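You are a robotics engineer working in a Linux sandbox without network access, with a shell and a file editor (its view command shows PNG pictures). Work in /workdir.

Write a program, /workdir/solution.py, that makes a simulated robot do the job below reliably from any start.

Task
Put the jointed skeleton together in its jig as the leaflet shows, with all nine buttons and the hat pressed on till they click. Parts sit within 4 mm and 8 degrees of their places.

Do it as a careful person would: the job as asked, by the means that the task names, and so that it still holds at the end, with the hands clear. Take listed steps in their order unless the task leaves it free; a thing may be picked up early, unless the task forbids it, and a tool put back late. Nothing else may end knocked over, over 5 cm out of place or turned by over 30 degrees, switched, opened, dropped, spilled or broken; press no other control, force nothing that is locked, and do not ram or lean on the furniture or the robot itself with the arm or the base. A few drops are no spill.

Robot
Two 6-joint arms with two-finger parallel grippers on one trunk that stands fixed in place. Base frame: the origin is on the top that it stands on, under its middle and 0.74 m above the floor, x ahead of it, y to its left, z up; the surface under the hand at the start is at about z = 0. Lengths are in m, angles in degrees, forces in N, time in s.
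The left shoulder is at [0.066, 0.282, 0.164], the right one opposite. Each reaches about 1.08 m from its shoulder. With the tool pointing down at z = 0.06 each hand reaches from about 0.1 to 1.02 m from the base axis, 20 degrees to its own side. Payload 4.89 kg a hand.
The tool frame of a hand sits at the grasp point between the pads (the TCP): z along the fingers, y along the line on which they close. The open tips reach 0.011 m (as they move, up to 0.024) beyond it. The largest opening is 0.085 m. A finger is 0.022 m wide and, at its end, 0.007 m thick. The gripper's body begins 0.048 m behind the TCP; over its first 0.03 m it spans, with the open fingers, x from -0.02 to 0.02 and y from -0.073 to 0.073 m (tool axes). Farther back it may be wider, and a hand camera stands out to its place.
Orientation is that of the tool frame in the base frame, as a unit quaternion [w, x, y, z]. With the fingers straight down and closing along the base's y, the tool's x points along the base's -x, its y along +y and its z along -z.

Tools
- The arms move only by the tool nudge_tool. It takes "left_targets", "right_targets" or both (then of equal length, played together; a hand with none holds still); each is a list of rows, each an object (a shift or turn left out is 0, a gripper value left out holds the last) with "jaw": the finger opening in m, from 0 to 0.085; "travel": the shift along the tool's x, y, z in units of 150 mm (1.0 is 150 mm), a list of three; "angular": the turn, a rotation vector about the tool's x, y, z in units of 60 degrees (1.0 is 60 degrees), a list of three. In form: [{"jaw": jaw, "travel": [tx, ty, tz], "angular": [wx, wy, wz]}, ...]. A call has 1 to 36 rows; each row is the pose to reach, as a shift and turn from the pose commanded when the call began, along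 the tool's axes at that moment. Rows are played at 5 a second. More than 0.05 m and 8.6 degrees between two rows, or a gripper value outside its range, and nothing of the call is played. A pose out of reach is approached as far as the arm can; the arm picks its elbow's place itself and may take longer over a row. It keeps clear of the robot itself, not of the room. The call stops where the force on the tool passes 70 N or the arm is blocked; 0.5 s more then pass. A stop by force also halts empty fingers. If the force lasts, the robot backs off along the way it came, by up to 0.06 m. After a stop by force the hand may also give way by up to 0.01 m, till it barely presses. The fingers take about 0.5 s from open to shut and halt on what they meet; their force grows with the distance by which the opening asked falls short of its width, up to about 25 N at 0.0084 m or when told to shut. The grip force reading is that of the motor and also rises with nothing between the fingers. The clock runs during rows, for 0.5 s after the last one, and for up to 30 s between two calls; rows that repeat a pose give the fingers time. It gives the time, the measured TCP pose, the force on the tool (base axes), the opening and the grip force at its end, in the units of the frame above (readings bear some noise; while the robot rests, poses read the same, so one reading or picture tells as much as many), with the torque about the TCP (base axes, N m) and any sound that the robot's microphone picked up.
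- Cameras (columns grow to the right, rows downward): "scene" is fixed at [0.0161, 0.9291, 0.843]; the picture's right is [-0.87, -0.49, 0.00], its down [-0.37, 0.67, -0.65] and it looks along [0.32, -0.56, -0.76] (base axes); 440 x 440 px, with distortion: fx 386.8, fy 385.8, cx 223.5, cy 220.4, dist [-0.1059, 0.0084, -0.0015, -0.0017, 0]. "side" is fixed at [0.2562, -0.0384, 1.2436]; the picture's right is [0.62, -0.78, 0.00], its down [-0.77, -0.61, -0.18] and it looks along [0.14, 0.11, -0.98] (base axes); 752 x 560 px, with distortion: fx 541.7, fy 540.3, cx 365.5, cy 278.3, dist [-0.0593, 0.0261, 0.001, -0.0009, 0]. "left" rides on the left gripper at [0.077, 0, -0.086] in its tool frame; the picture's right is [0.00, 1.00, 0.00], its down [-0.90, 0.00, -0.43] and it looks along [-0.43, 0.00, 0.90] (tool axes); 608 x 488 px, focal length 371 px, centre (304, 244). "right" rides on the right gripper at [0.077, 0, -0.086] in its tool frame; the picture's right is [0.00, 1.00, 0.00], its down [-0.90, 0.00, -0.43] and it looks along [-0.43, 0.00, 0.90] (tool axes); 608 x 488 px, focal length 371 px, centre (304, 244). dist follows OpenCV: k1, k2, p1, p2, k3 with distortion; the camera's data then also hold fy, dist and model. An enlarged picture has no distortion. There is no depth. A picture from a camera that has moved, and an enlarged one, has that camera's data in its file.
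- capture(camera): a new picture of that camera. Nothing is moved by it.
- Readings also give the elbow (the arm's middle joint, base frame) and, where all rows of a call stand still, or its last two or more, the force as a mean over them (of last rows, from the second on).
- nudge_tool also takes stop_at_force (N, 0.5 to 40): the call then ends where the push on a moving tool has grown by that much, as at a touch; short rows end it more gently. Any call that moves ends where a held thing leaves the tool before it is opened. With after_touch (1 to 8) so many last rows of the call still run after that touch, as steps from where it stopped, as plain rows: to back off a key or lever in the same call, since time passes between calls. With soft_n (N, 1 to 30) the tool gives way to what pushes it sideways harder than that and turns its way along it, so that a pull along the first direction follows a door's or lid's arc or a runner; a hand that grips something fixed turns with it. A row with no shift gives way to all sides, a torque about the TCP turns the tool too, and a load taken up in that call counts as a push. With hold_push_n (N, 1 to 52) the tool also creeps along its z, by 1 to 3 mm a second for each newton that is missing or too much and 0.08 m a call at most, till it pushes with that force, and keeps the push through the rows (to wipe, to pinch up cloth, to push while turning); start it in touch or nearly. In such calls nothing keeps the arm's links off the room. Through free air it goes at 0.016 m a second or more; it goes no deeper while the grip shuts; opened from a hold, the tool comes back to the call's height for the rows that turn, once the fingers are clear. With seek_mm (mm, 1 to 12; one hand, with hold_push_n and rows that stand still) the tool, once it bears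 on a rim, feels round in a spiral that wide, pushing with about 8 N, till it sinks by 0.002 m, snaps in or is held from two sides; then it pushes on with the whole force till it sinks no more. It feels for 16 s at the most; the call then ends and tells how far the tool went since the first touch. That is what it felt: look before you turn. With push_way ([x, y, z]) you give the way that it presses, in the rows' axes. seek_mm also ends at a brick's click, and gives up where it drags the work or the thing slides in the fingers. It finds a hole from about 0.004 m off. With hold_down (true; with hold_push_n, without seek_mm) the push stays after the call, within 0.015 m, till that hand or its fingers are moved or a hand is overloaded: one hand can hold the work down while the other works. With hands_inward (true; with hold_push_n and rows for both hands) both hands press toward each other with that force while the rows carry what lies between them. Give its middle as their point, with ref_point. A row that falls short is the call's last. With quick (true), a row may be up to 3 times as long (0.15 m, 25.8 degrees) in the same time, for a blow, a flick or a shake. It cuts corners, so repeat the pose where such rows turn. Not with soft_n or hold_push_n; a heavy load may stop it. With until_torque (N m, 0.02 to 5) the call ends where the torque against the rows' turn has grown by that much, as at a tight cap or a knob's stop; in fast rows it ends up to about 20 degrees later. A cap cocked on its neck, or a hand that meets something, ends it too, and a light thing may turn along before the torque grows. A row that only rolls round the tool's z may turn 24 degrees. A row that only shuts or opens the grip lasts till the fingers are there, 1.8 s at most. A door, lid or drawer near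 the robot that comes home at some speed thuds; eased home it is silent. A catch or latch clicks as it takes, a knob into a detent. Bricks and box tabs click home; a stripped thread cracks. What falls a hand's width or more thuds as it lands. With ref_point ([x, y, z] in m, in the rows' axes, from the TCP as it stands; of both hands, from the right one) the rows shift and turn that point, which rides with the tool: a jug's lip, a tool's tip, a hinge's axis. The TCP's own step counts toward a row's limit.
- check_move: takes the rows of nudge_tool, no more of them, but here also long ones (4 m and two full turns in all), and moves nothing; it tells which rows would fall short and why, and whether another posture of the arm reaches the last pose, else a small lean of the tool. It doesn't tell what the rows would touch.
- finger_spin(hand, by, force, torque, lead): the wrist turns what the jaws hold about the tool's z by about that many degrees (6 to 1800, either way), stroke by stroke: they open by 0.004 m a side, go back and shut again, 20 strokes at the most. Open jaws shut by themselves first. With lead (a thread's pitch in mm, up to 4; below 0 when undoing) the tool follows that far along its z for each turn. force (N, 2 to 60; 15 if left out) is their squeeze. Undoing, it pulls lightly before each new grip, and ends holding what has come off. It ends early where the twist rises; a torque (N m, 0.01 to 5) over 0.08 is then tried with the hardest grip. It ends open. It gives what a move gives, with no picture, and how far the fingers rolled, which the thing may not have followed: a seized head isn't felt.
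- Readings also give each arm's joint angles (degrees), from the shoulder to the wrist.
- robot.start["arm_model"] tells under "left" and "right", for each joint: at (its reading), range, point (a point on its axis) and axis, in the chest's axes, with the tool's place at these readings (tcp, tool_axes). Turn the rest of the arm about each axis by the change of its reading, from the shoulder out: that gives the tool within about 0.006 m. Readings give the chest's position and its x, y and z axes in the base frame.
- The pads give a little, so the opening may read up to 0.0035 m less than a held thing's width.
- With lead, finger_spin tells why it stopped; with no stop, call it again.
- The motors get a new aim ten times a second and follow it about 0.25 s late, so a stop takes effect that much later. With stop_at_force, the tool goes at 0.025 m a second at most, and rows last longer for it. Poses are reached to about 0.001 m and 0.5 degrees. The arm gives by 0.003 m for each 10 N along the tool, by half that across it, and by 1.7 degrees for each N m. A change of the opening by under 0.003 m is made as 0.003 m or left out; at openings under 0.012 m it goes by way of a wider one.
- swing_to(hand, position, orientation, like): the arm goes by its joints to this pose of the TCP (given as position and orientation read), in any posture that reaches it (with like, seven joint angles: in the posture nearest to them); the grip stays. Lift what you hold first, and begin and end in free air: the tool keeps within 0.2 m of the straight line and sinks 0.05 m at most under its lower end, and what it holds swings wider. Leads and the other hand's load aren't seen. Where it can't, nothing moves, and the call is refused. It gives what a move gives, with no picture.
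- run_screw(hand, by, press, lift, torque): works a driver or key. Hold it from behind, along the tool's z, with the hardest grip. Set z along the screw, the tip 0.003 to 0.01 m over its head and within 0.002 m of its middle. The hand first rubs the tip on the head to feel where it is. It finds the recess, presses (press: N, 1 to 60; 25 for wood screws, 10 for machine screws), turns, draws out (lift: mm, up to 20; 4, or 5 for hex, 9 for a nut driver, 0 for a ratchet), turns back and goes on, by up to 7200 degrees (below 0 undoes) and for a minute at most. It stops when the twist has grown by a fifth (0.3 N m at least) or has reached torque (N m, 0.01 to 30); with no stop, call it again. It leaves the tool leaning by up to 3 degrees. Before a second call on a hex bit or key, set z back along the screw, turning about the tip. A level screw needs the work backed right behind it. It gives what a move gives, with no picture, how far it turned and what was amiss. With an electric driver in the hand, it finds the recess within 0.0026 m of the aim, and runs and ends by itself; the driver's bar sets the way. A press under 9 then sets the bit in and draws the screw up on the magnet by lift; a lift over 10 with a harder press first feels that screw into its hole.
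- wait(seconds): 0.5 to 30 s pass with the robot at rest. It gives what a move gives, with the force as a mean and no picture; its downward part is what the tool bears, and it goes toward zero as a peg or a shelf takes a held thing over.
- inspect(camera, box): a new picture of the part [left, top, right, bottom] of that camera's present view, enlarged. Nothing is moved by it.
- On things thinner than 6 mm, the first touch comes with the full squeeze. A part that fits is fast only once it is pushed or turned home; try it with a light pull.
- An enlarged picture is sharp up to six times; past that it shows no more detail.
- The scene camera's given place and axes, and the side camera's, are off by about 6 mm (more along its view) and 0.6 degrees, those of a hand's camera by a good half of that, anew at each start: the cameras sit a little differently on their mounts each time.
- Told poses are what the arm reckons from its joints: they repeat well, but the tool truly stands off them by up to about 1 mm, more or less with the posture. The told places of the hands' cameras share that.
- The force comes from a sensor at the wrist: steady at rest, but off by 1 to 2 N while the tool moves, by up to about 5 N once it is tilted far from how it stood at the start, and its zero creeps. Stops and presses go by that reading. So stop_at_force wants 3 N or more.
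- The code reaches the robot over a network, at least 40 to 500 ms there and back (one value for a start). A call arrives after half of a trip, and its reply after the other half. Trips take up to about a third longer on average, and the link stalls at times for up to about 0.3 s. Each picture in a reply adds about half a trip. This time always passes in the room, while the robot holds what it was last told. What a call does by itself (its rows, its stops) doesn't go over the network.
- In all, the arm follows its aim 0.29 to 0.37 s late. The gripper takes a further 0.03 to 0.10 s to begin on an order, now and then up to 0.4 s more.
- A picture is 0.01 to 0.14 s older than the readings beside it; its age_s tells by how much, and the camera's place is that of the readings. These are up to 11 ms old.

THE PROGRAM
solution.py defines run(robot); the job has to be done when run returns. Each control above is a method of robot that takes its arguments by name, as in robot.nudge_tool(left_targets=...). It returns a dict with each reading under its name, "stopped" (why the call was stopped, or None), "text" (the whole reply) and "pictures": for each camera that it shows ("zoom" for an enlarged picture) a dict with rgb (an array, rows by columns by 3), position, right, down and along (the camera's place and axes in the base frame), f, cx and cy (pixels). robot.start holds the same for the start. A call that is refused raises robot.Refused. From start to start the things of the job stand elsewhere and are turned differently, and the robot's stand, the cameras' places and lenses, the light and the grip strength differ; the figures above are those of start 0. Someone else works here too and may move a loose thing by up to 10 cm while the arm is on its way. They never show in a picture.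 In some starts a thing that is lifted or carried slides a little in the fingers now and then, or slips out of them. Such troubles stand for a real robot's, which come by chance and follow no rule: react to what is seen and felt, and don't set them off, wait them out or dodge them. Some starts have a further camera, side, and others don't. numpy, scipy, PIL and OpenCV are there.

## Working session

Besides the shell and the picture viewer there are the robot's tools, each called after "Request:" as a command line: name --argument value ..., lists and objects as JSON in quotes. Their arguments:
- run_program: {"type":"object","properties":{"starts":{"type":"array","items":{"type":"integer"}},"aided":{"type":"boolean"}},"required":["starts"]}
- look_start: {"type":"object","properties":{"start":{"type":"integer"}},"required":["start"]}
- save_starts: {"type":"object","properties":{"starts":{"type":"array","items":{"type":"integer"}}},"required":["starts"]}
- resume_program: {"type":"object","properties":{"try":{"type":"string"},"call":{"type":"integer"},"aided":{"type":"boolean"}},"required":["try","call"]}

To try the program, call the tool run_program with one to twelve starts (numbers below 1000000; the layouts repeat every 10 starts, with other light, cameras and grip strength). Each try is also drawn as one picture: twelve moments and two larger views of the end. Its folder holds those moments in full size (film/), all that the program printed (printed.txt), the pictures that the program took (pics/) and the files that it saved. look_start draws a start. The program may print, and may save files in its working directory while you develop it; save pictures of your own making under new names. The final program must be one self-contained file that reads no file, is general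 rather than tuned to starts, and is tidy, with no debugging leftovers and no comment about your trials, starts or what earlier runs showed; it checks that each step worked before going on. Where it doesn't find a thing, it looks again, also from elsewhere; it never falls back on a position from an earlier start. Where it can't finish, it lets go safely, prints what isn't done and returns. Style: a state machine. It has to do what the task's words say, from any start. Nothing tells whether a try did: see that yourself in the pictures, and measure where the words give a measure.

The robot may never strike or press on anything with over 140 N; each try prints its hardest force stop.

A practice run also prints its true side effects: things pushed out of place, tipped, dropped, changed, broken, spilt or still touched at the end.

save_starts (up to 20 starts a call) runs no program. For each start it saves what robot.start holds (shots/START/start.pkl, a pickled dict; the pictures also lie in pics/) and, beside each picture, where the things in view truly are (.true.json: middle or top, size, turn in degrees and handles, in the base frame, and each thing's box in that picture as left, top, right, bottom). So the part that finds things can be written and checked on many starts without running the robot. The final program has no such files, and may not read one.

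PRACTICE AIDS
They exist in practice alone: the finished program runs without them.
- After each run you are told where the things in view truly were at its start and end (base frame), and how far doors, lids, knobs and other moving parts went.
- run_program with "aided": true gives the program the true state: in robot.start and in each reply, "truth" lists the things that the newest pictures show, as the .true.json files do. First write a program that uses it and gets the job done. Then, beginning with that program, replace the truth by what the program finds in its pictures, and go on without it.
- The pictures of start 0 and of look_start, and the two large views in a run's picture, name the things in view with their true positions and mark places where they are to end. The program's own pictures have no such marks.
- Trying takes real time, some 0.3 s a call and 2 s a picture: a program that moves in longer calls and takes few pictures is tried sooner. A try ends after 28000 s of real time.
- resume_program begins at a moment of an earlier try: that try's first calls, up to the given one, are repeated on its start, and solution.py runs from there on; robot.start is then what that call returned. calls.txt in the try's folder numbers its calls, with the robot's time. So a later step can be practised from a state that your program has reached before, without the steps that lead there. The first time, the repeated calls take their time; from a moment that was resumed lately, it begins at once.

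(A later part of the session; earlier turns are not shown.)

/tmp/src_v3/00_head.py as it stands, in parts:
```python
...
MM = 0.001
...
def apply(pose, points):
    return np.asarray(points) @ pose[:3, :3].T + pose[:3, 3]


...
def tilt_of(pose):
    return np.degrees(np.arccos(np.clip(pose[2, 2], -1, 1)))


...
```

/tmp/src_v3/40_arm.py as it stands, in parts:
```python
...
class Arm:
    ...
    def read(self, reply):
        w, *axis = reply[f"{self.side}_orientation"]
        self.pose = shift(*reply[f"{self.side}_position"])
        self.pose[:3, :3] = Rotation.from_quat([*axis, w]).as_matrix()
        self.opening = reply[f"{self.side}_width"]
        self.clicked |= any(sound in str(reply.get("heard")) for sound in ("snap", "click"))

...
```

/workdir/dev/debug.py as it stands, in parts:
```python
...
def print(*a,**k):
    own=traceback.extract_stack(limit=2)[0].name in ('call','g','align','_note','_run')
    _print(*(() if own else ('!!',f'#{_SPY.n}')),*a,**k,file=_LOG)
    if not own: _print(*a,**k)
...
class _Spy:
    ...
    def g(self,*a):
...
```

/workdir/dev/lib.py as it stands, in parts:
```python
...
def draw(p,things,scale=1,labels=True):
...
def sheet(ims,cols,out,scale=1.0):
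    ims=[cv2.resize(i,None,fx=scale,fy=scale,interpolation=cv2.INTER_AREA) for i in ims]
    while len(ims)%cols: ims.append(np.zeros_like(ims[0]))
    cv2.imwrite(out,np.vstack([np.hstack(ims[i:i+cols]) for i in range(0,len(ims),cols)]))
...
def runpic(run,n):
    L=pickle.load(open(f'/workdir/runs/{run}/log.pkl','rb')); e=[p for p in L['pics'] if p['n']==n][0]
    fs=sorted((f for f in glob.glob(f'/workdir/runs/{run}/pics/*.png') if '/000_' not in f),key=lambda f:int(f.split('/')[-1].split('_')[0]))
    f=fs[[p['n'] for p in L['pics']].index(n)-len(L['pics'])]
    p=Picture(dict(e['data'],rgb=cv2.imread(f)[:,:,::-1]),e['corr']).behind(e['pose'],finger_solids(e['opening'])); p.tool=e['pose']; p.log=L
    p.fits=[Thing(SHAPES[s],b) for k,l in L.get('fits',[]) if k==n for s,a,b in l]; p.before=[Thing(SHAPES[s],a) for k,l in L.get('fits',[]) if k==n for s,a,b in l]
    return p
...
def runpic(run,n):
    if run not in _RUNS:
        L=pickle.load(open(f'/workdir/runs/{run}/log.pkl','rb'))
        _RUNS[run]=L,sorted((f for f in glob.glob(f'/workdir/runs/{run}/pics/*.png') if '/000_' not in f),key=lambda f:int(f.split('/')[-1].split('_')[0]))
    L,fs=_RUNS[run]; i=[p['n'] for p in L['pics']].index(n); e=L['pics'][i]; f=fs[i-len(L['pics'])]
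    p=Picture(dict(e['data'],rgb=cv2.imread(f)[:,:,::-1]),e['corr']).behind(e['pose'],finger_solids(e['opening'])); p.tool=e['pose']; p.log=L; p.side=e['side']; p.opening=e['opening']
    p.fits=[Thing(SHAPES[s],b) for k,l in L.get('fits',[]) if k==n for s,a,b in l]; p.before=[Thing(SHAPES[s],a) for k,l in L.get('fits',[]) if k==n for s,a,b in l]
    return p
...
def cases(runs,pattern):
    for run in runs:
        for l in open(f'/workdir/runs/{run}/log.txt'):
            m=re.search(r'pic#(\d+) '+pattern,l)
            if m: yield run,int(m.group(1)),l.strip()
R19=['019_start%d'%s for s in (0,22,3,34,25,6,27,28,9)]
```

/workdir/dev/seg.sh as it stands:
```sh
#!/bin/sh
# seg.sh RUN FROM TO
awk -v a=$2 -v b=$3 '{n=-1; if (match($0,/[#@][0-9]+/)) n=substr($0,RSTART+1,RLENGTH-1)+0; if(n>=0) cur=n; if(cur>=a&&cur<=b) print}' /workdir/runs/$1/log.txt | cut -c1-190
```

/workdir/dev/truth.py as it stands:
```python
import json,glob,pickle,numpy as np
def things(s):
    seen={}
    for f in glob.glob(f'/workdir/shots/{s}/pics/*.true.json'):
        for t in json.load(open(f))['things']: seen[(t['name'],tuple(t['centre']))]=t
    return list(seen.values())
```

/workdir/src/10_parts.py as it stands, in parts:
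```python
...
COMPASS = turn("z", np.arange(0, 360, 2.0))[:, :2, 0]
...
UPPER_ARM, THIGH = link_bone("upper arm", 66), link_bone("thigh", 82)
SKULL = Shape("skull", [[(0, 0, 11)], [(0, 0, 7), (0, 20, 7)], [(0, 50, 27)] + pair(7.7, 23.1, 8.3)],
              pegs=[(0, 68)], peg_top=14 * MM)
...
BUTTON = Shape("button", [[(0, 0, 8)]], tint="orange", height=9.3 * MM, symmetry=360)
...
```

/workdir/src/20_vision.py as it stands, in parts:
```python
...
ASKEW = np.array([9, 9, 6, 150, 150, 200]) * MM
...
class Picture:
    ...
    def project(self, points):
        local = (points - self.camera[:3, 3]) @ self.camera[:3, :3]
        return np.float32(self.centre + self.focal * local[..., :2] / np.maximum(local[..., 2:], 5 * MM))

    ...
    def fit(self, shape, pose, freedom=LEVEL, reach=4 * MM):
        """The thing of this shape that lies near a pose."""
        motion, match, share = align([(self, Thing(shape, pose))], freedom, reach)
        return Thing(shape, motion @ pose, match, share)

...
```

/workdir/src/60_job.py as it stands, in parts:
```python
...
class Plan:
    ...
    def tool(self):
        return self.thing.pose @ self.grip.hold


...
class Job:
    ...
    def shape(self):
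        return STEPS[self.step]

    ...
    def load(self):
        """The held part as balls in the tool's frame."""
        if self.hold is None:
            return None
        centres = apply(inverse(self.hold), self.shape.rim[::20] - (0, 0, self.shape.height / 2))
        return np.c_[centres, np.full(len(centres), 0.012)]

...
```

```bash
cd /workdir && sh dev/seg.sh 021_start56 195 300; echo ....; sh dev/seg.sh 021_start56 335 400
```

```text
    pic#197 sight/right shin: d=[-0.51  0.09 -0.01] rot=[-0.07  0.28 -0.26] match=1.00 share=0.29
    pic#197 sight/assembly: d=[-0.29 -0.01 -0.02] rot=[ 0.02 -0.   -0.01] match=0.97 share=0.26
    #202 r n=7 [7] -> p=[394.3 -39.   34.8] F=[-0.8, -0.3, 3.3] w=0.0137  
       short 2.2 side [ 0.39 -0.06]
    pic#206 check/assembly: d=[-0.32 -0.08 -0.22] rot=[ 0.02 -0.01  0.01] match=0.97 share=0.25
    pic#206 check/right shin: d=[ 0.   -0.19 -0.81] rot=[-0.41  0.5   0.05] match=1.00 share=0.82
    pic#206 check/right shin: d=[-0.3  -0.16  0.01] rot=[-0.    0.    0.06] match=1.00 share=0.82
    pic#209 remeasure/assembly: d=[ 0.14  0.24 -0.05] rot=[ 0.04  0.02 -0.  ] match=0.98 share=0.99
    pic#209 remeasure/rib cage: d=[-0.01 -0.01 -0.01] rot=[0.   0.   0.02] match=1.00 share=1.00
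    pic#209 remeasure/forearm: d=[ 0.06  0.13 -0.03] rot=[-0.    0.    0.05] match=0.95 share=0.94
    pic#209 remeasure/forearm: d=[ 0.03 -0.04 -0.01] rot=[ 0. -0.  0.] match=0.95 share=1.00
    pic#209 remeasure/left shin: d=[-0.04  0.01  0.  ] rot=[-0.   -0.   -0.05] match=1.00 share=1.00
    pic#209 remeasure/right shin: d=[-0.07 -0.03 -0.  ] rot=[-0.   -0.    0.02] match=1.00 share=1.00
  #209 measure -> choose
[425.2s @209 599s] left upper arm: right at (544.7,-272.7,-0.0 y76.8 t0.0) offers=3 lean=0 w=14 idle=60.0 cost=0.6
    pic#212 approach/upper arm: d=[-1.52 -0.33  0.06] rot=[-0.    0.   -0.04] match=0.99 share=0.99
    pic#212 approach/upper arm: d=[-1.41 -0.34 -0.3 ] rot=[-0.21  0.31 -0.04] match=0.99 share=0.99
    #215 r n=5 [6] -> p=[ 546.  -273.3   25.7] F=[0.0, -0.1, 0.4] w=0.0209  
       short 0.4 side [-0.11 -0.05]
    pic#220 sight/upper arm: d=[ 0.12  0.4  -0.27] rot=[-0.01 -0.06 -0.25] match=0.99 share=0.40
    pic#220 sight/assembly: d=[-0.58  0.36  0.25] rot=[-0.04  0.02 -0.03] match=0.96 share=0.39
    #222 r n=10 [7] -> p=[274.7 149.2  42.3] F=[0.4, -0.7, 0.6] w=0.0137  STOP
       short 2.0 side [0.19 0.08]
    pic#225 check/assembly: d=[-0.5   0.11  0.02] rot=[-0.06  0.04 -0.03] match=0.97 share=0.47
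    pic#225 check/upper arm: d=[ 0.17  0.15 -0.85] rot=[-0.12  0.61 -0.24] match=0.99 share=0.97
    pic#225 check/upper arm: d=[-0.13  0.17  0.01] rot=[ 0.    0.   -0.23] match=0.99 share=0.98
[455.9s @225 623s] right upper arm: left at (488.7,571.8,-0.0 y9.7 t0.0) offers=3 lean=0 w=14 idle=60.0 cost=1.7
    pic#231 approach/upper arm: d=[-0.05  0.3   0.1 ] rot=[-0.    0.    0.05] match=1.00 share=1.00
    pic#231 approach/upper arm: d=[ 0.1   0.29 -0.42] rot=[-0.16  0.42  0.05] match=1.00 share=1.00
    #235 l n=5 [6] -> p=[488.1 571.4  25.1] F=[1.1, 0.4, 0.4] w=0.0204  
       short -0.2 side [-0.36 -0.33]
    pic#241 sight/upper arm: d=[ 1.28 -0.26  0.54] rot=[ 0.01 -0.25 -0.02] match=0.83 share=0.41
    pic#241 sight/assembly: d=[ 0.41 -0.56 -0.02] rot=[ 0.01 -0.01  0.31] match=0.97 share=0.37
    #246 l n=10 [7] -> p=[416.1 148.7  45.8] F=[1.5, -0.9, 0.8] w=0.0137  STOP
       short 5.3 side [ 0.16 -0.54]
!! #246 right upper arm: the part doesn't go down on its seat
  #248 recover -> carry
    pic#251 sight/upper arm: d=[ 1.7  -0.54  0.47] rot=[0.02 0.56 0.19] match=0.69 share=0.43
    pic#251 sight/assembly: d=[ 0.3  -0.68 -0.02] rot=[-0.01  0.03  0.56] match=0.95 share=0.37
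    #254 l n=10 [7] -> p=[417.8 147.   59.7] F=[1.0, -0.2, 0.4] w=0.0137  STOP
       short 18.6 side [ 0.42 -0.03]
!! #254 right upper arm: the part doesn't go down on its seat
  #256 recover -> carry
    pic#259 sight/upper arm: d=[0.3  0.5  0.22] rot=[ 0.    0.12 -0.  ] match=0.75 share=0.43
    pic#259 sight/assembly: d=[ 0.34 -0.27  0.2 ] rot=[-0.01  0.02  0.53] match=0.95 share=0.37
    #264 l n=10 [7] -> p=[417.9 147.8  59.9] F=[0.4, -0.7, 0.8] w=0.0137  STOP
       short 18.8 side [-0.17 -0.66]
!! #264 right upper arm: the part doesn't go down on its seat
  #266 recover -> set_aside
    #270 l n=12 [3] -> p=[381.7 452.4  28.8] F=[1.0, -0.3, 0.9] w=0.0137  STOP
       short 10.4 side [ 0.14 -0.1 ]
  #272 set_aside -> choose
    pic#275 remeasure/assembly: d=[ 1.3  -0.55 -0.04] rot=[-0.06  0.08  0.51] match=0.97 share=0.93
    pic#275 remeasure/upper arm: d=[0.15 0.11 0.  ] rot=[ 0.   -0.    0.23] match=0.98 share=1.00
    pic#275 remeasure/rib cage: d=[-0.15  0.03  0.07] rot=[0.01 0.   0.26] match=1.00 share=0.91
    pic#275 remeasure/forearm: d=[ 0.38 -0.33 -0.01] rot=[-0.    0.   -0.23] match=0.95 share=0.71
    pic#275 remeasure/forearm: d=[-0.11 -0.46 -0.01] rot=[ 0.   -0.    0.43] match=0.96 share=1.00
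    pic#275 remeasure/left shin: d=[-0.08 -0.06 -0.  ] rot=[-0.    0.   -0.18] match=1.00 share=1.00
    pic#275 remeasure/right shin: d=[-0.01  0.3  -0.  ] rot=[ 0.    0.   -0.17] match=1.00 share=1.00
  #275 measure -> choose
[519.7s @275 689s] right upper arm: left at (380.0,450.0,0.0 y-42.6 t0.0) offers=3 lean=0 w=14 idle=60.0 cost=1.1
    pic#278 approach/upper arm: d=[ 2.9  -1.07  0.07] rot=[0.   0.   0.01] match=1.00 share=1.00
    pic#278 approach/upper arm: d=[ 2.97 -1.07 -0.2 ] rot=[0.04 0.25 0.01] match=1.00 share=1.00
    #283 l n=5 [6] -> p=[381.  452.2  25.2] F=[0.6, -0.8, 0.0] w=0.0209  
       short -0.1 side [ 0.6  -0.32]
    pic#288 sight/upper arm: d=[ 1.23 -0.52  0.07] rot=[-0.01  0.52  0.24] match=1.00 share=0.41
    pic#288 sight/assembly: d=[ 0.43 -0.61 -0.02] rot=[ 0.02 -0.02  0.48] match=0.97 share=0.37
    #293 l n=10 [7] -> p=[417.6 148.   42.4] F=[-0.9, 0.2, 4.9] w=0.0137  
       short 2.2 side [ 0.27 -0.76]
    pic#297 check/assembly: d=[ 0.56 -0.58  0.14] rot=[ 0.01 -0.02  0.54] match=0.98 share=0.44
    pic#297 check/upper arm: d=[-0.07  0.45 -0.64] rot=[ 0.36  0.58 -0.1 ] match=0.98 share=0.98
    pic#297 check/upper arm: d=[-0.26  0.45  0.02] rot=[-0.    0.   -0.08] match=0.98 share=0.98
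[548.7s @297 718s] left thigh: left at (448.5,381.2,-0.0 y27.0 t0.0) offers=3 lean=0 w=14 idle=60.0 cost=0.8
    pic#300 approach/thigh: d=[-0.21  0.25  0.13] rot=[ 0.    0.01 -0.  ] match=1.00 share=1.00
    pic#300 approach/thigh: d=[-0.11  0.25 -0.37] rot=[ 0.25  0.4  -0.01] match=1.00 share=1.00
....
    pic#337 check/assembly: d=[-0.3  -0.26 -0.18] rot=[ 0.12 -0.08  0.52] match=0.93 share=0.48
    pic#337 check/thigh: d=[-0.19  0.12 -0.24] rot=[-0.33  0.49  0.41] match=0.95 share=0.97
    pic#337 check/thigh: d=[-0.19  0.12  0.04] rot=[0.   0.01 0.42] match=0.94 share=0.97
[601.7s @337 769s] skull: left at (536.7,-207.4,0.1 y-63.3 t0.0) offers=3 lean=0 w=22 idle=60.0 cost=1.1
    pic#340 approach/skull: d=[-0.5  -1.44  0.24] rot=[0.   0.01 0.24] match=1.00 share=0.62
    pic#340 approach/skull: d=[-0.21 -1.47 -0.28] rot=[-0.12  0.43  0.3 ] match=1.00 share=0.62
    #343 l n=5 [6] -> p=[ 537.7 -208.6   25.2] F=[0.6, -0.1, 0.3] w=0.0295  
       short -0.1 side [-0.09  0.2 ]
    pic#349 sight/skull: d=[ 3.56  0.92 -0.2 ] rot=[-0.04 -0.42 -0.11] match=0.77 share=0.27
    pic#349 sight/assembly: d=[ 0.34  0.81 -0.18] rot=[-0.06  0.03  0.47] match=0.99 share=0.30
    #354 l n=10 [7] -> p=[345.6 196.3  55.7] F=[0.9, 0.5, 0.2] w=0.0221  STOP
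       short 15.5 side [-0.11 -0.29]
!! #354 skull: the part doesn't go down on its seat
  #356 recover -> carry
    pic#359 sight/skull: d=[ 0.37 -0.49 -0.03] rot=[-0.01  0.06 -0.13] match=0.80 share=0.28
    pic#359 sight/assembly: d=[ 0.5   0.36 -0.09] rot=[-0.04  0.03  0.47] match=0.99 share=0.29
    #362 l n=10 [7] -> p=[345.9 196.5  55.8] F=[0.2, 0.5, 0.1] w=0.0221  STOP
       short 15.7 side [-0.2   0.06]
!! #362 skull: the part doesn't go down on its seat
  #364 recover -> carry
    pic#367 sight/skull: d=[ 0.1   0.49 -0.06] rot=[-0.    0.03  0.01] match=0.79 share=0.27
    pic#367 sight/assembly: d=[0.4  0.61 0.07] rot=[-0.04  0.01  0.47] match=0.99 share=0.29
    #372 l n=10 [7] -> p=[345.7 197.3  55.7] F=[1.0, 0.4, 0.7] w=0.0221  STOP
       short 15.8 side [ 0.5  -0.35]
!! #372 skull: the part doesn't go down on its seat
  #374 recover -> set_aside
    #378 l n=12 [3] -> p=[491.3 370.6  24.8] F=[1.7, 0.2, 0.8] w=0.0221  STOP
       short 7.7 side [0.18 0.42]
  #380 set_aside -> choose
    pic#383 remeasure/assembly: d=[ 0.85 -0.83 -0.28] rot=[0.11 0.05 0.53] match=0.98 share=0.83
    pic#383 remeasure/upper arm: d=[-0.04  0.02 -0.01] rot=[-0.   -0.    0.05] match=0.98 share=1.00
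    pic#383 remeasure/upper arm: d=[0.1  0.06 0.  ] rot=[-0.    0.   -0.07] match=0.99 share=1.00
    pic#383 remeasure/thigh: d=[-0.05  0.1   0.02] rot=[-0.   -0.    0.08] match=0.95 share=1.00
    pic#383 remeasure/thigh: d=[-0.07  0.13  0.01] rot=[-0.   -0.    0.06] match=0.99 share=1.00
    pic#383 remeasure/rib cage: d=[-0.21  0.1   0.02] rot=[ 0.    0.   -0.24] match=0.99 share=0.69
    pic#383 remeasure/forearm: d=[ 0.12 -0.04 -0.  ] rot=[ 0.    0.   -0.07] match=0.95 share=0.73
    pic#383 remeasure/forearm: d=[-0.01 -0.01 -0.  ] rot=[-0.   -0.    0.18] match=0.96 share=0.77
    pic#383 remeasure/left shin: d=[-0.08 -0.7  -0.01] rot=[-0.  -0.   0.1] match=1.00 share=0.75
    pic#383 remeasure/right shin: d=[ 0.11 -0.13 -0.  ] rot=[-0.    0.    0.04] match=1.00 share=0.76
  #383 measure -> choose
[662.3s @383 848s] skull: left at (493.4,366.8,0.0 y45.2 t0.0) offers=3 lean=0 w=22 idle=60.0 cost=0.7
    pic#386 approach/skull: d=[5.31 0.32 0.17] rot=[-0.    0.    0.08] match=0.99 share=1.00
    pic#386 approach/skull: d=[5.3  0.3  0.21] rot=[-0.24  0.01  0.07] match=0.99 share=1.00
    #391 l n=5 [6] -> p=[489.7 369.9  24.8] F=[0.8, 0.0, -0.1] w=0.0293  
       short -0.5 side [0.46 0.65]
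    pic#396 sight/skull: d=[-0.21 -0.02  0.07] rot=[-0.09 -0.21  0.94] match=0.90 share=0.81
    pic#396 sight/assembly: d=[-0.64 -0.73  0.18] rot=[0.02 0.02 0.45] match=0.99 share=0.15
```

```bash
cd /workdir && cat dev/show.py; python3 dev/show.py 021_start56 1.0 241 259 349 367
```

```text
exec(open('/workdir/dev/lib.py').read())
# show.py run scale n...
run=sys.argv[1]; sc=float(sys.argv[2]); ims=[]
for n in sys.argv[3:]:
    r=run
    if ':' in n: r,n=n.split(':')
    p=runpic(r,int(n)); p.hidden*=0.3; im=draw(p,p.fits,labels=False); im=cv2.resize(im,(608,488)); cv2.putText(im,n,(5,20),0,0.6,(0,255,255),2); ims.append(im)
sheet(ims,min(len(ims),int(2.7/sc)),'/tmp/g.png',sc)
```

View /tmp/g.png

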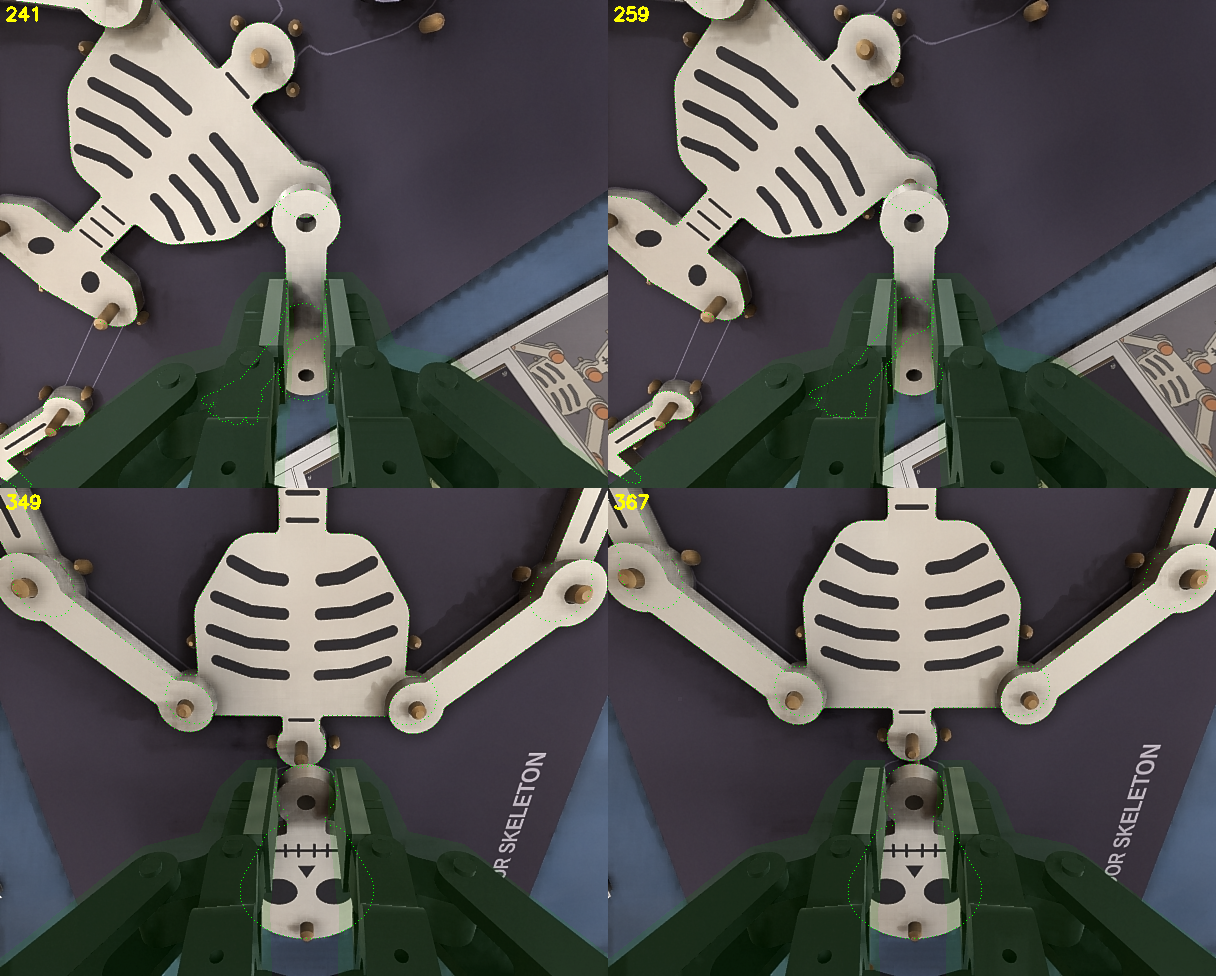

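```bash
cd /workdir && cat > /tmp/a.py <<'EOF'
exec(open('/workdir/dev/lib.py').read())
ims=[]
for n,(x,y) in ((241,(305,290)),(251,(305,290)),(288,(305,290)),(349,(305,360)),(367,(305,360))):
    p=runpic('021_start56',n); p.hidden*=0.0; t=p.fits[0]; b=p.before[0]
    im=draw(p,[t],scale=3,labels=False)
    for u in (p.project(apply(b.pose,b.shape.rim[::2]))+0.5)*3-0.5: cv2.circle(im,(int(u[0]+.5),int(u[1]+.5)),1,(0,0,255),-1)
    hs={UPPER_ARM:[(0,.033,.008),(0,-.033,.008)],SKULL:[(0,0,.008)]}[t.shape]
    for h in hs:
        for u in (p.project(apply(t.pose,np.c_[0.00335*COMPASS[::10],np.zeros(18)]+h))+0.5)*3-0.5: cv2.circle(im,(int(u[0]+.5),int(u[1]+.5)),1,(0,255,0),-1)
    ims.append(im[3*y-360:3*y+360,3*x-130:3*x+130])
sheet(ims,5,'/tmp/g.png')
EOF
python3 /tmp/a.py
```

```text
(no output)
```

View /tmp/g.png

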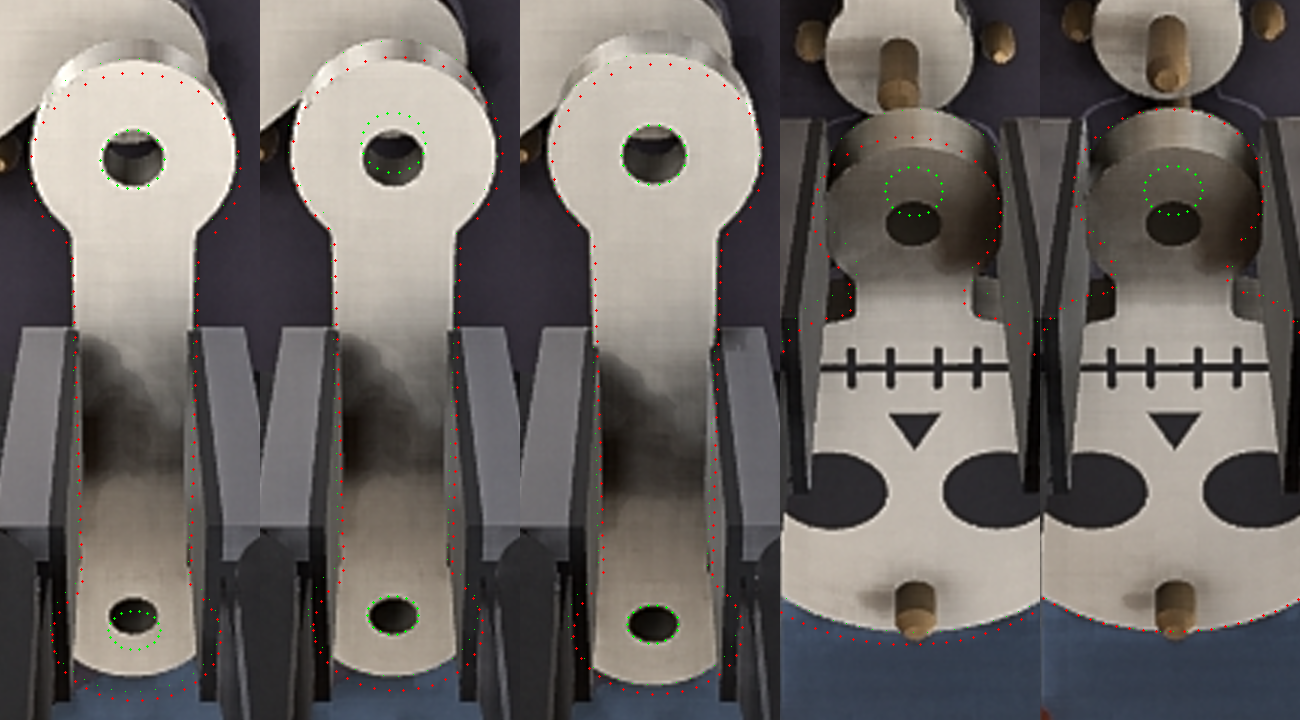

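```bash
cd /workdir && cat > dev/t_sight.py <<'EOF'
exec(open('/workdir/dev/lib.py').read())
R21=['021_start%d'%s for s in range(50,60)]
rows={}
for run,n,l in cases(R21+R19+sys.argv[1:],'sight/(?!assembly)'):
    p=runpic(run,n); b=p.before[0]
    if (run,n) in rows: continue
    held=p.fit(b.shape,b.pose,np.array([2,2,0.3,1,1,0.1] if b.shape is BUTTON else [3,3,0.4,8,8,20])*MM,3*MM)
    free=p.fit(b.shape,b.pose,ASKEW,5*MM)
    d=(held.middle-b.middle)@p.tool[:3,:3]*1e3
    rows[run,n]=(b.shape.name,held.match,free.match,tilt_of(free.pose),d,(free.middle-b.middle)@p.tool[:3,:3]*1e3)
for name in dict.fromkeys(r[0] for r in rows.values()):
    R=[r for r in rows.values() if r[0]==name]; print(name,len(R),np.percentile([r[1] for r in R],[0,10,50]).round(2),'tilt',np.percentile([r[3] for r in R],[50,90,100]).round(1))
for k,r in rows.items():
    if r[1]<0.92 or abs(r[4][0])>1.8: print(k,r[0],'held %.2f free %.2f tilt %.1f'%r[1:4],r[4].round(1),r[5].round(1))
EOF
python3 dev/t_sight.py; sh dev/seg.sh 021_start55 276 296;  sh dev/seg.sh 021_start53 519 540
```

```text
rib cage 20 [0.48 0.84 1.  ] tilt [0.4 1.1 4.1]
forearm 38 [0.56 0.83 0.98] tilt [0.4 2.2 6.1]
left shin 18 [0.8  0.89 0.95] tilt [0.7 1.6 3.3]
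right shin 19 [0.92 0.94 0.95] tilt [0.6 1.  1. ]
upper arm 42 [0.69 0.94 0.98] tilt [0.6 1.1 1.6]
thigh 39 [0.85 0.88 0.94] tilt [0.8 2.7 5.8]
skull 30 [0.46 0.5  0.9 ] tilt [0.9 2.7 4. ]
button 156 [0.5  0.82 1.  ] tilt [1.2 3.  8. ]
hat 7 [0.68 0.72 0.82] tilt [2.7 3.5 4. ]
('021_start50', 226) left shin held 0.80 free 1.00 tilt 2.1 [ 0.5 -0.2  0.2] [ 0.2 -0.2  1.8]
('021_start50', 312) thigh held 0.85 free 0.86 tilt 5.8 [0.5 0.1 0.3] [ 0.4 -0.1  0.6]
('021_start51', 117) forearm held 0.87 free 0.86 tilt 0.3 [ 0.  -0.2 -0.3] [ 0.2 -0.2 -0.8]
('021_start52', 128) rib cage held 0.85 free 1.00 tilt 4.0 [ 0.2 -0.   2.5] [0.2 0.  2.7]
('021_start52', 292) thigh held 0.88 free 0.87 tilt 3.3 [-0.8  0.4 -0.6] [-0.2  0.3 -1.7]
('021_start52', 311) thigh held 0.91 free 0.90 tilt 1.6 [-0.4  0.2 -0.1] [-0.3  0.2 -0.3]
('021_start52', 348) skull held 0.91 free 0.93 tilt 0.8 [-0.2  0.2 -0.1] [-0.1  0.2 -0.1]
('021_start53', 152) forearm held 0.83 free 0.86 tilt 1.5 [ 0.4 -0.2  0.3] [ 0.3 -0.2  0.2]
('021_start53', 700) hat held 0.74 free 0.77 tilt 4.0 [ 0.1 -0.4  0.2] [-2.   0.   3.7]
('021_start54', 131) forearm held 0.73 free 0.85 tilt 3.9 [ 1.2 -0.1  0.7] [ 0.5 -0.2  1.4]
('021_start54', 187) right shin held 0.94 free 0.94 tilt 0.4 [-1.8 -0.2 -0.5] [-1.6 -0.1 -1. ]
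('021_start54', 247) thigh held 0.92 free 0.91 tilt 1.6 [-0.3  0.1 -0.2] [-0.1  0.1 -0.6]
('021_start54', 266) thigh held 0.92 free 0.92 tilt 2.0 [-0.  -0.1 -0.2] [ 0.3 -0.1 -0.8]
('021_start54', 525) hat held 0.68 free 0.71 tilt 2.7 [-1.3  0.8 -0.1] [-2.   0.5  1.4]
('021_start55', 278) thigh held 0.91 free 0.89 tilt 2.5 [ 0.1  0.5 -0.4] [ 0.6  0.4 -1.3]
('021_start55', 575) hat held 0.89 free 0.82 tilt 2.5 [-2.3  0.2 -0.1] [-3.3  0.5  1.4]
('021_start56', 241) upper arm held 0.83 free 1.00 tilt 0.6 [ 1.3 -0.3  0.5] [ 0.4 -0.3  3.4]
('021_start56', 251) upper arm held 0.69 free 0.99 tilt 0.6 [ 1.7 -0.5  0.5] [-1.1 -0.5  2.8]
('021_start56', 259) upper arm held 0.75 free 0.96 tilt 0.7 [0.3 0.5 0.2] [-2.4  0.5  2.6]
('021_start56', 349) skull held 0.77 free 0.92 tilt 2.5 [ 3.6  0.9 -0.2] [ 0.1  0.7 -0.1]
('021_start56', 359) skull held 0.80 free 0.94 tilt 2.7 [ 0.4 -0.5 -0. ] [-3.6 -0.6  0.6]
('021_start56', 367) skull held 0.79 free 0.92 tilt 2.8 [ 0.1  0.5 -0.1] [-3.9  0.3  0.5]
('021_start56', 396) skull held 0.90 free 0.91 tilt 1.7 [-0.2 -0.   0.1] [-0.1 -0.1 -0.1]
('021_start56', 630) hat held 0.82 free 0.73 tilt 1.9 [ 1.5  0.1 -0.1] [ 0.4 -0.2  1.8]
('021_start57', 102) forearm held 0.86 free 0.87 tilt 0.1 [ 1.1 -1.1 -0.6] [ 1.4 -1.1 -1.2]
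('021_start57', 168) right shin held 0.92 free 0.90 tilt 0.9 [ 0.2 -0.3 -0. ] [ 0.3 -0.2 -0.3]
('021_start57', 280) skull held 0.90 free 0.92 tilt 1.8 [ 0.9  1.2 -0.4] [ 1.   1.2 -0.7]
('021_start57', 518) hat held 0.87 free 0.86 tilt 3.2 [-2.1 -0.2 -0.1] [-4.4 -0.5  3.3]
('021_start58', 102) forearm held 0.69 free 1.00 tilt 4.2 [-0.6  0.6 -0.1] [-0.1  0.3  1.3]
('021_start58', 157) left shin held 0.81 free 0.99 tilt 3.3 [0.7 0.5 0.3] [0.3 0.3 3. ]
('021_start58', 229) upper arm held 0.98 free 0.98 tilt 0.5 [ 1.8 -0.1  0.4] [ 1.5 -0.1  0.9]
('021_start58', 531) hat held 0.84 free 0.83 tilt 1.2 [ 0.1 -0.2  0.1] [-0.1 -0.1  0.4]
('021_start59', 126) forearm held 0.81 free 0.68 tilt 3.7 [-0.2 -0.1  0. ] [-2.5  0.3  4.4]
('021_start59', 149) forearm held 0.86 free 0.87 tilt 0.3 [ 0.1  0.1 -0.4] [ 0.3  0.1 -0.9]
('021_start59', 540) hat held 0.80 free 0.70 tilt 3.0 [ 0.3  0.3 -0. ] [-2.2 -0.4  3.5]
('019_start0', 249) thigh held 0.87 free 0.87 tilt 4.1 [ 0.   0.1 -0.1] [ 0.2 -0.  -0.7]
('019_start22', 297) thigh held 0.85 free 0.90 tilt 2.5 [ 0.9 -0.9 -0. ] [ 0.9 -0.8 -0.9]
('019_start3', 225) rib cage held 0.81 free 0.82 tilt 0.6 [-0.  -0.3  0.3] [-0.  -0.3  0.3]
('019_start3', 242) forearm held 0.84 free 0.85 tilt 0.6 [-0.1 -0.1 -0.3] [ 0.1 -0.2 -0.8]
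('019_start3', 442) thigh held 0.90 free 0.89 tilt 1.4 [-0.4  0.7  0. ] [-0.3  0.7 -0.2]
('019_start34', 142) forearm held 0.86 free 0.86 tilt 0.4 [ 0.2  0.5 -0.3] [ 0.5  0.5 -0.7]
('019_start34', 256) thigh held 0.91 free 0.89 tilt 0.8 [-0.4  0.  -0.5] [ 0.1  0.1 -1.3]
('019_start34', 276) thigh held 0.87 free 0.94 tilt 2.4 [ 0.   0.6 -0.2] [ 0.3  0.8 -2.4]
('019_start34', 304) thigh held 0.88 free 0.93 tilt 1.9 [ 0.1  0.5 -0.2] [ 0.4  0.7 -2.2]
('019_start34', 326) skull held 0.52 free 0.52 tilt 0.2 [ 0.6  0.1 -0. ] [ 0.9  0.  -0.7]
('019_start34', 348) skull held 0.55 free 0.55 tilt 0.9 [-0.4  0.7 -0.1] [ 0.7  0.9 -1.4]
('019_start34', 367) skull held 0.52 free 0.53 tilt 1.4 [ 0.1  0.3 -0.1] [ 0.5  0.5 -0.2]
('019_start34', 388) skull held 0.46 free 0.51 tilt 4.0 [-0.1  0.5 -0.1] [ 2.3  1.1 -1.7]
('019_start34', 407) skull held 0.46 free 0.50 tilt 4.0 [ 0.2  0.2 -0.1] [ 2.8  0.8 -1.6]
('019_start34', 428) skull held 0.51 free 0.53 tilt 1.5 [-0.3  0.4 -0.2] [ 1.   0.8 -1.9]
('019_start34', 449) skull held 0.51 free 0.51 tilt 1.6 [ 0.2  0.2 -0.1] [ 1.1  0.1 -0.6]
('019_start34', 468) skull held 0.48 free 0.46 tilt 0.9 [ 0.4 -0.  -0.1] [ 1.5 -0.1 -1.6]
('019_start34', 489) skull held 0.50 free 0.52 tilt 1.3 [ 0.1  0.  -0.1] [ 1.1 -0.2 -0.9]
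('019_start34', 510) skull held 0.50 free 0.48 tilt 1.9 [ 0.1  0.4 -0.1] [ 1.7  0.7 -2.2]
('019_start25', 491) thigh held 0.91 free 0.88 tilt 1.8 [ 0.1 -0.9 -0.2] [ 0.5 -1.  -0.9]
('019_start25', 535) skull held 0.91 free 0.91 tilt 0.6 [ 0.3 -0.5  0.1] [ 0.6 -0.4 -0.2]
('019_start6', 86) rib cage held 0.48 free 0.64 tilt 4.1 [ 0.2  1.  -0.5] [ 1.8 -0.2 -6.7]
('019_start6', 155) forearm held 0.87 free 0.87 tilt 0.4 [ 0.3  0.3 -0.5] [ 0.5  0.3 -1. ]
('019_start6', 363) button held 0.68 free 0.67 tilt 6.1 [-0.1 -0.1  0. ] [-2.1  0.5  2.1]
('019_start6', 384) button held 0.74 free 0.78 tilt 5.2 [-1.1 -0.3 -0. ] [-2.4  0.2  1.1]
('019_start6', 405) button held 0.86 free 0.82 tilt 1.6 [ 0.4 -0.3  0. ] [ 0.6 -0.3 -0.1]
('019_start6', 431) button held 0.70 free 0.70 tilt 0.6 [ 0.7 -0.2  0. ] [-0.4 -0.1  1.4]
('019_start6', 450) button held 0.75 free 0.75 tilt 1.7 [-0.3 -0.1  0. ] [-1.  -0.   0.8]
('019_start6', 468) button held 0.71 free 0.65 tilt 1.1 [-0.4 -0.2  0. ] [-1.  -0.3  0.8]
('019_start6', 489) button held 0.64 free 0.62 tilt 6.3 [-0.7  0.1 -0. ] [-2.2  0.6  1.2]
('019_start6', 509) button held 0.75 free 0.71 tilt 3.0 [ 0.3 -0.   0. ] [-0.8  0.4  1.3]
('019_start6', 530) button held 0.77 free 0.74 tilt 0.8 [-0.5 -0.3 -0. ] [-1.1 -0.2  0.7]
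('019_start27', 99) forearm held 0.85 free 0.87 tilt 0.5 [-0.5  0.4 -0.5] [-0.3  0.4 -1.1]
('019_start27', 251) thigh held 0.89 free 0.91 tilt 3.7 [ 0.5  0.5 -0.3] [ 0.7  0.4 -2.8]
('019_start27', 293) skull held 0.90 free 0.90 tilt 0.6 [-0.9 -0.4 -0. ] [-0.9 -0.4 -0.1]
('019_start27', 522) button held 0.59 free 1.00 tilt 3.9 [-0.1 -0.1  0.1] [-2.  -0.   1.9]
('019_start27', 543) button held 0.91 free 1.00 tilt 3.6 [-0.   0.7  0.1] [-1.6  0.4  1.7]
('019_start27', 564) button held 0.58 free 1.00 tilt 3.0 [0.1 0.1 0.1] [-1.9  0.2  2.1]
('019_start27', 585) button held 0.64 free 1.00 tilt 4.3 [0.2 0.5 0.1] [-1.8  0.4  2. ]
('019_start27', 626) button held 0.67 free 1.00 tilt 3.5 [-0.6  0.3  0.1] [-2.7  0.1  2.4]
('019_start27', 645) button held 0.65 free 1.00 tilt 4.0 [0.2 0.5 0.1] [-1.8  0.2  2.1]
('019_start27', 665) button held 0.50 free 1.00 tilt 3.9 [-0.3  0.5  0.1] [-2.4  0.4  2.1]
('019_start27', 685) button held 0.50 free 1.00 tilt 3.6 [-0.7  0.2  0. ] [-2.9  0.2  2.3]
('019_start9', 110) forearm held 0.85 free 0.86 tilt 0.3 [ 0.2 -0.  -0.4] [ 0.4 -0.  -0.8]
('019_start9', 131) forearm held 0.56 free 0.87 tilt 6.1 [ 2.5 -0.   0.8] [0.8 0.1 3.6]
('019_start9', 444) button held 0.54 free 1.00 tilt 8.0 [ 0.  -0.2  0.1] [-1.8 -0.1  1.3]
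    pic#278 sight/thigh: d=[ 0.09  0.47 -0.44] rot=[ 0.05 -0.2  -0.08] match=0.91 share=0.42
    pic#278 sight/assembly: d=[-0.22  0.12  0.01] rot=[ 0.08 -0.07  0.06] match=0.96 share=0.32
    #283 r n=10 [7] -> p=[306.2  28.8  54.7] F=[-0.1, -0.1, 0.7] w=0.0137  STOP
       short 15.0 side [ 0.57 -0.01]
!! #283 left thigh: the part doesn't go down on its seat
  #285 recover -> carry
    pic#288 sight/thigh: d=[-0.17 -0.32 -0.27] rot=[ 0.07 -0.26  0.22] match=0.93 share=0.41
    pic#288 sight/assembly: d=[-0.41 -0.1   0.17] rot=[ 0.1  -0.06  0.06] match=0.96 share=0.32
    #293 r n=10 [7] -> p=[305.7  28.1  42.2] F=[-0.3, 0.2, 1.4] w=0.0137  STOP
       short 2.9 side [-0.26 -0.15]
    pic#296 check/assembly: d=[-0.13  0.26 -0.1 ] rot=[ 0.03 -0.13  0.04] match=0.96 share=0.45
    pic#296 check/thigh: d=[ 0.7   0.11 -2.1 ] rot=[ 0.36  1.04 -0.34] match=0.93 share=0.98
    pic#296 check/thigh: d=[-0.14  0.14 -0.03] rot=[ 0.   -0.   -0.33] match=0.93 share=0.98
    pic#522 approach/button: d=[ 0.24 -0.36 -0.05] rot=[ 0. -0.  0.] match=1.00 share=1.00
    pic#522 approach/button: d=[ 0.59 -0.32 -0.64] rot=[ 0.09 -0.74  0.  ] match=1.00 share=1.00
    #527 r n=6 [6] -> p=[440.5  83.   33.1] F=[0.2, 0.3, 0.7] w=0.0224  STOP
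       short 6.3 side [0.55 0.06]
!! #527 left hip button: the fingers met something on the way down
  #529 recover -> look_nearby
  #536 look_nearby -> choose
[901.8s @536 1030s] left hip button: right at (183.1,-362.3,0.0 y0.0 t0.0) offers=0 lean=30 w=16 idle=60.0 cost=11.4
```

```bash
cd /workdir && grep -n "button: .* at" runs/021_start53/log.txt | cut -c1-150; python3 dev/show.py 021_start53 0.8 522 $(python3 -c "
import pickle;L=pickle.load(open('runs/021_start53/log.pkl','rb'));print(*[p['n'] for p in L['pics'] if 529<p['n']<537][:2])")
```

```text
189:[673.6s @401 776s] neck button: right at (343.3,-395.6,0.0 y-0.0 t0.0) offers=3 lean=0 w=16 idle=60.0 cost=0.3
203:[708.9s @426 822s] left shoulder button: right at (304.6,-187.5,0.0 y-0.0 t0.0) offers=3 lean=0 w=16 idle=60.0 cost=0.7
217:[736.7s @445 857s] right shoulder button: right at (475.1,201.9,-0.0 y-0.0 t0.0) offers=3 lean=0 w=16 idle=60.0 cost=0.7
231:[764.4s @466 892s] left elbow button: right at (488.4,311.5,0.0 y-0.0 t0.0) offers=3 lean=0 w=16 idle=60.0 cost=0.9
245:[799.6s @488 935s] right elbow button: right at (249.4,386.4,-0.0 y-0.0 t0.0) offers=3 lean=0 w=16 idle=160.0 cost=1.9
260:[850.8s @511 987s] left hip button: right at (440.2,83.4,0.0 y0.0 t0.0) offers=3 lean=0 w=16 idle=60.0 cost=10.6
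269:[901.8s @536 1030s] left hip button: right at (183.1,-362.3,0.0 y0.0 t0.0) offers=0 lean=30 w=16 idle=60.0 cost=11.4
277:[926.8s @559 1052s] left hip button: right at (350.0,-330.0,0.0 y0.1 t0.0) offers=3 lean=0 w=16 idle=60.0 cost=0.3
289:[951.6s @577 1080s] right hip button: right at (439.4,83.4,0.0 y-0.0 t0.0) offers=0 lean=30 w=16 idle=60.0 cost=11.8
297:[975.0s @593 1100s] right hip button: right at (470.0,90.0,0.0 y-0.3 t0.0) offers=3 lean=0 w=16 idle=60.0 cost=0.7
311:[1009.0s @613 1137s] left knee button: left at (661.5,301.8,-0.0 y0.0 t0.0) offers=0 lean=30 w=16 idle=60.0 cost=15.5
319:[1034.7s @632 1156s] left knee button: left at (590.0,330.0,0.0 y0.2 t0.0) offers=3 lean=0 w=16 idle=60.0 cost=2.4
331:[1071.9s @653 1191s] right knee button: right at (146.4,-360.5,0.0 y-0.0 t0.0) offers=0 lean=45 w=16 idle=60.0 cost=25.3
339:[1096.8s @672 1212s] right knee button: right at (350.0,-330.0,0.0 y-0.1 t0.0) offers=3 lean=0 w=16 idle=60.0 cost=0.3
```

View /tmp/g.png

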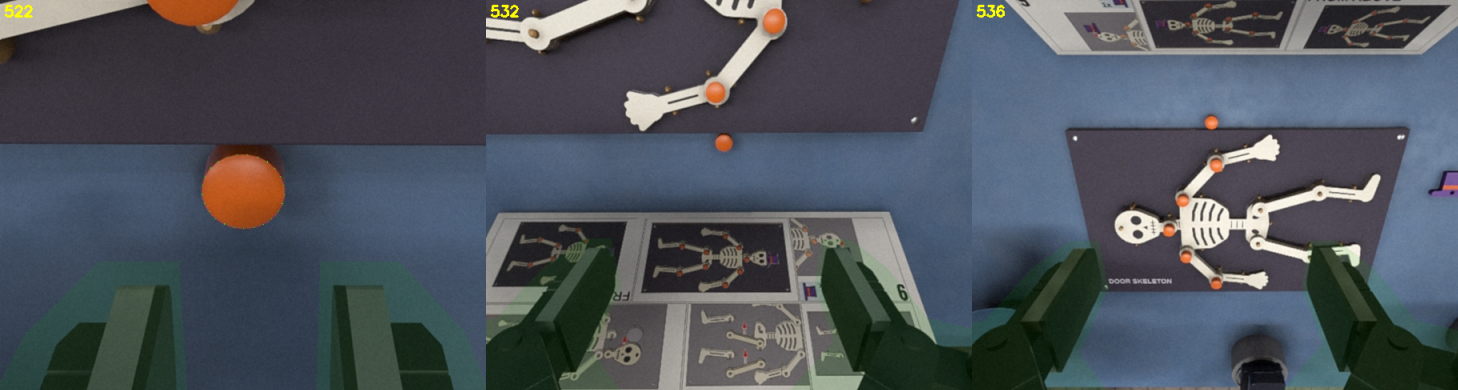

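```bash
cd /workdir && grep -H '!!' runs/0{18,19,20,21}_*/log.txt | grep -v "put together" | sed -e 's#runs/##; s#/log.txt:!!##' | cut -c1-110 | awk '{k=$1" "$3" "$4" "$5" "$6" "$7" "$8" "$9; c[k]++; if(c[k]==1) print}' | head -90
```

```text
019_start0 #512 left knee button: the part is no longer where it was
019_start0 #548 left knee button: no part for it is found within reach
019_start0 #551 Not done: left knee button, right knee button, hat.
019_start22 #150 left shin: the fingers didn't close on the part
019_start22 #156 left shin: the part is no longer where it was
019_start22 #236 right upper arm: the fingers met something on the way down
019_start22 #527 left knee button: the part is no longer where it was
019_start22 #573 left knee button: the fingers didn't close on the part
019_start22 #575 left knee button: the left arm fell short
019_start22 #584 Not done: left knee button, right knee button, hat.
019_start25 #89 rib cage: stopped in row 11 (left hand): the held thing left the tool; the commanded pose is n
019_start25 #115 rib cage: the fingers met something on the way down
019_start25 #248 right forearm: the fingers didn't close on the part
019_start25 #254 right forearm: the part is no longer where it was
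019_start25 #817 right knee button: the part is no longer where it was
019_start25 #858 right knee button: the part isn't in its place
019_start25 #1020 right knee button: no part for it is found within reach
019_start25 #1022 Not done: right knee button, hat.
019_start27 #211 right upper arm: the part doesn't go down on its seat
019_start27 #337 left shoulder button: the part doesn't lie right in the fingers
019_start27 #459 left elbow button: the part doesn't lie right in the fingers
019_start27 #522 left hip button: the part doesn't lie right in the fingers
019_start27 #712 Not done: left hip button, right hip button, left knee button, right knee button, hat.
019_start28 #365 left elbow button: the part doesn't lie right in the fingers
019_start28 #455 left hip button: the part doesn't lie right in the fingers
019_start28 #496 right hip button: there is no free spot on the table
019_start28 #520 Not done: right hip button, left knee button, right knee button, hat.
019_start3 #94 rib cage: the part is no longer where it was
019_start3 #328 right shin: stopped in row 3 (right hand): the held thing left the tool; the commanded pose is
019_start3 #445 right thigh: the part doesn't go down on its seat
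019_start3 #707 left knee button: the part is no longer where it was
019_start3 #807 left knee button: the part isn't in its place
019_start3 #903 left knee button: no part for it is found within reach
019_start3 #905 Not done: left knee button, right knee button, hat.
019_start34 #79 rib cage: the part is no longer where it was
019_start34 #281 right thigh: the part doesn't go down on its seat
019_start34 #326 skull: the part doesn't lie right in the fingers
019_start34 #515 Not done: skull, neck button, left shoulder button, right shoulder button, left elbow button,
019_start6 #86 rib cage: the part doesn't lie right in the fingers
019_start6 #90 rib cage: stopped in row 9 (right hand): the held thing left the tool; the commanded pose is no
019_start6 #139 left forearm: the part is no longer where it was
019_start6 #344 neck button: the part isn't in its place
019_start6 #363 neck button: the part doesn't lie right in the fingers
019_start6 #410 neck button: the part doesn't go down on its seat
019_start6 #535 Not done: neck button, left shoulder button, right shoulder button, left elbow button, right e
019_start9 #131 right forearm: the part doesn't lie right in the fingers
019_start9 #172 left shin: stopped in row 5 (left hand): the held thing left the tool; the commanded pose is n
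019_start9 #241 left upper arm: the part doesn't go down on its seat
019_start9 #444 left elbow button: the part doesn't lie right in the fingers
019_start9 #532 right hip button: the part is no longer where it was
019_start9 #549 right hip button: the fingers didn't close on the part
019_start9 #604 left knee button: the part is no longer where it was
019_start9 #668 left knee button: no part for it is found within reach
019_start9 #670 Not done: left knee button, right knee button, hat.
021_start50 #206 left shin: the fingers didn't close on the part
021_start50 #600 left knee button: the part is no longer where it was
021_start50 #1121 left knee button: no part for it is found within reach
021_start50 #1123 Not done: left knee button, right knee button, hat.
021_start51 #147 right forearm: the part is no longer where it was
021_start51 #326 Not done: right forearm, left shin, right shin, left upper arm, right upper arm, left thigh, 
021_start52 #620 right knee button: no part for it is found within reach
021_start52 #622 Not done: right knee button, hat.
021_start53 #115 rib cage: stopped in row 5 (right hand): the held thing left the tool; the commanded pose is 
021_start53 #346 skull: stopped in row 6 (left hand): the held thing left the tool; the commanded pose is now 
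021_start53 #527 left hip button: the fingers met something on the way down
021_start54 #493 hat: stopped in row 18 (right hand): the held thing left the tool; the commanded pose is now 
021_start55 #283 left thigh: the part doesn't go down on its seat
021_start56 #77 rib cage: the part is no longer where it was
021_start56 #246 right upper arm: the part doesn't go down on its seat
021_start56 #354 skull: the part doesn't go down on its seat
021_start59 #75 rib cage: the part is no longer where it wasgrep: runs/020_*/log.txt: No such file or directory
```

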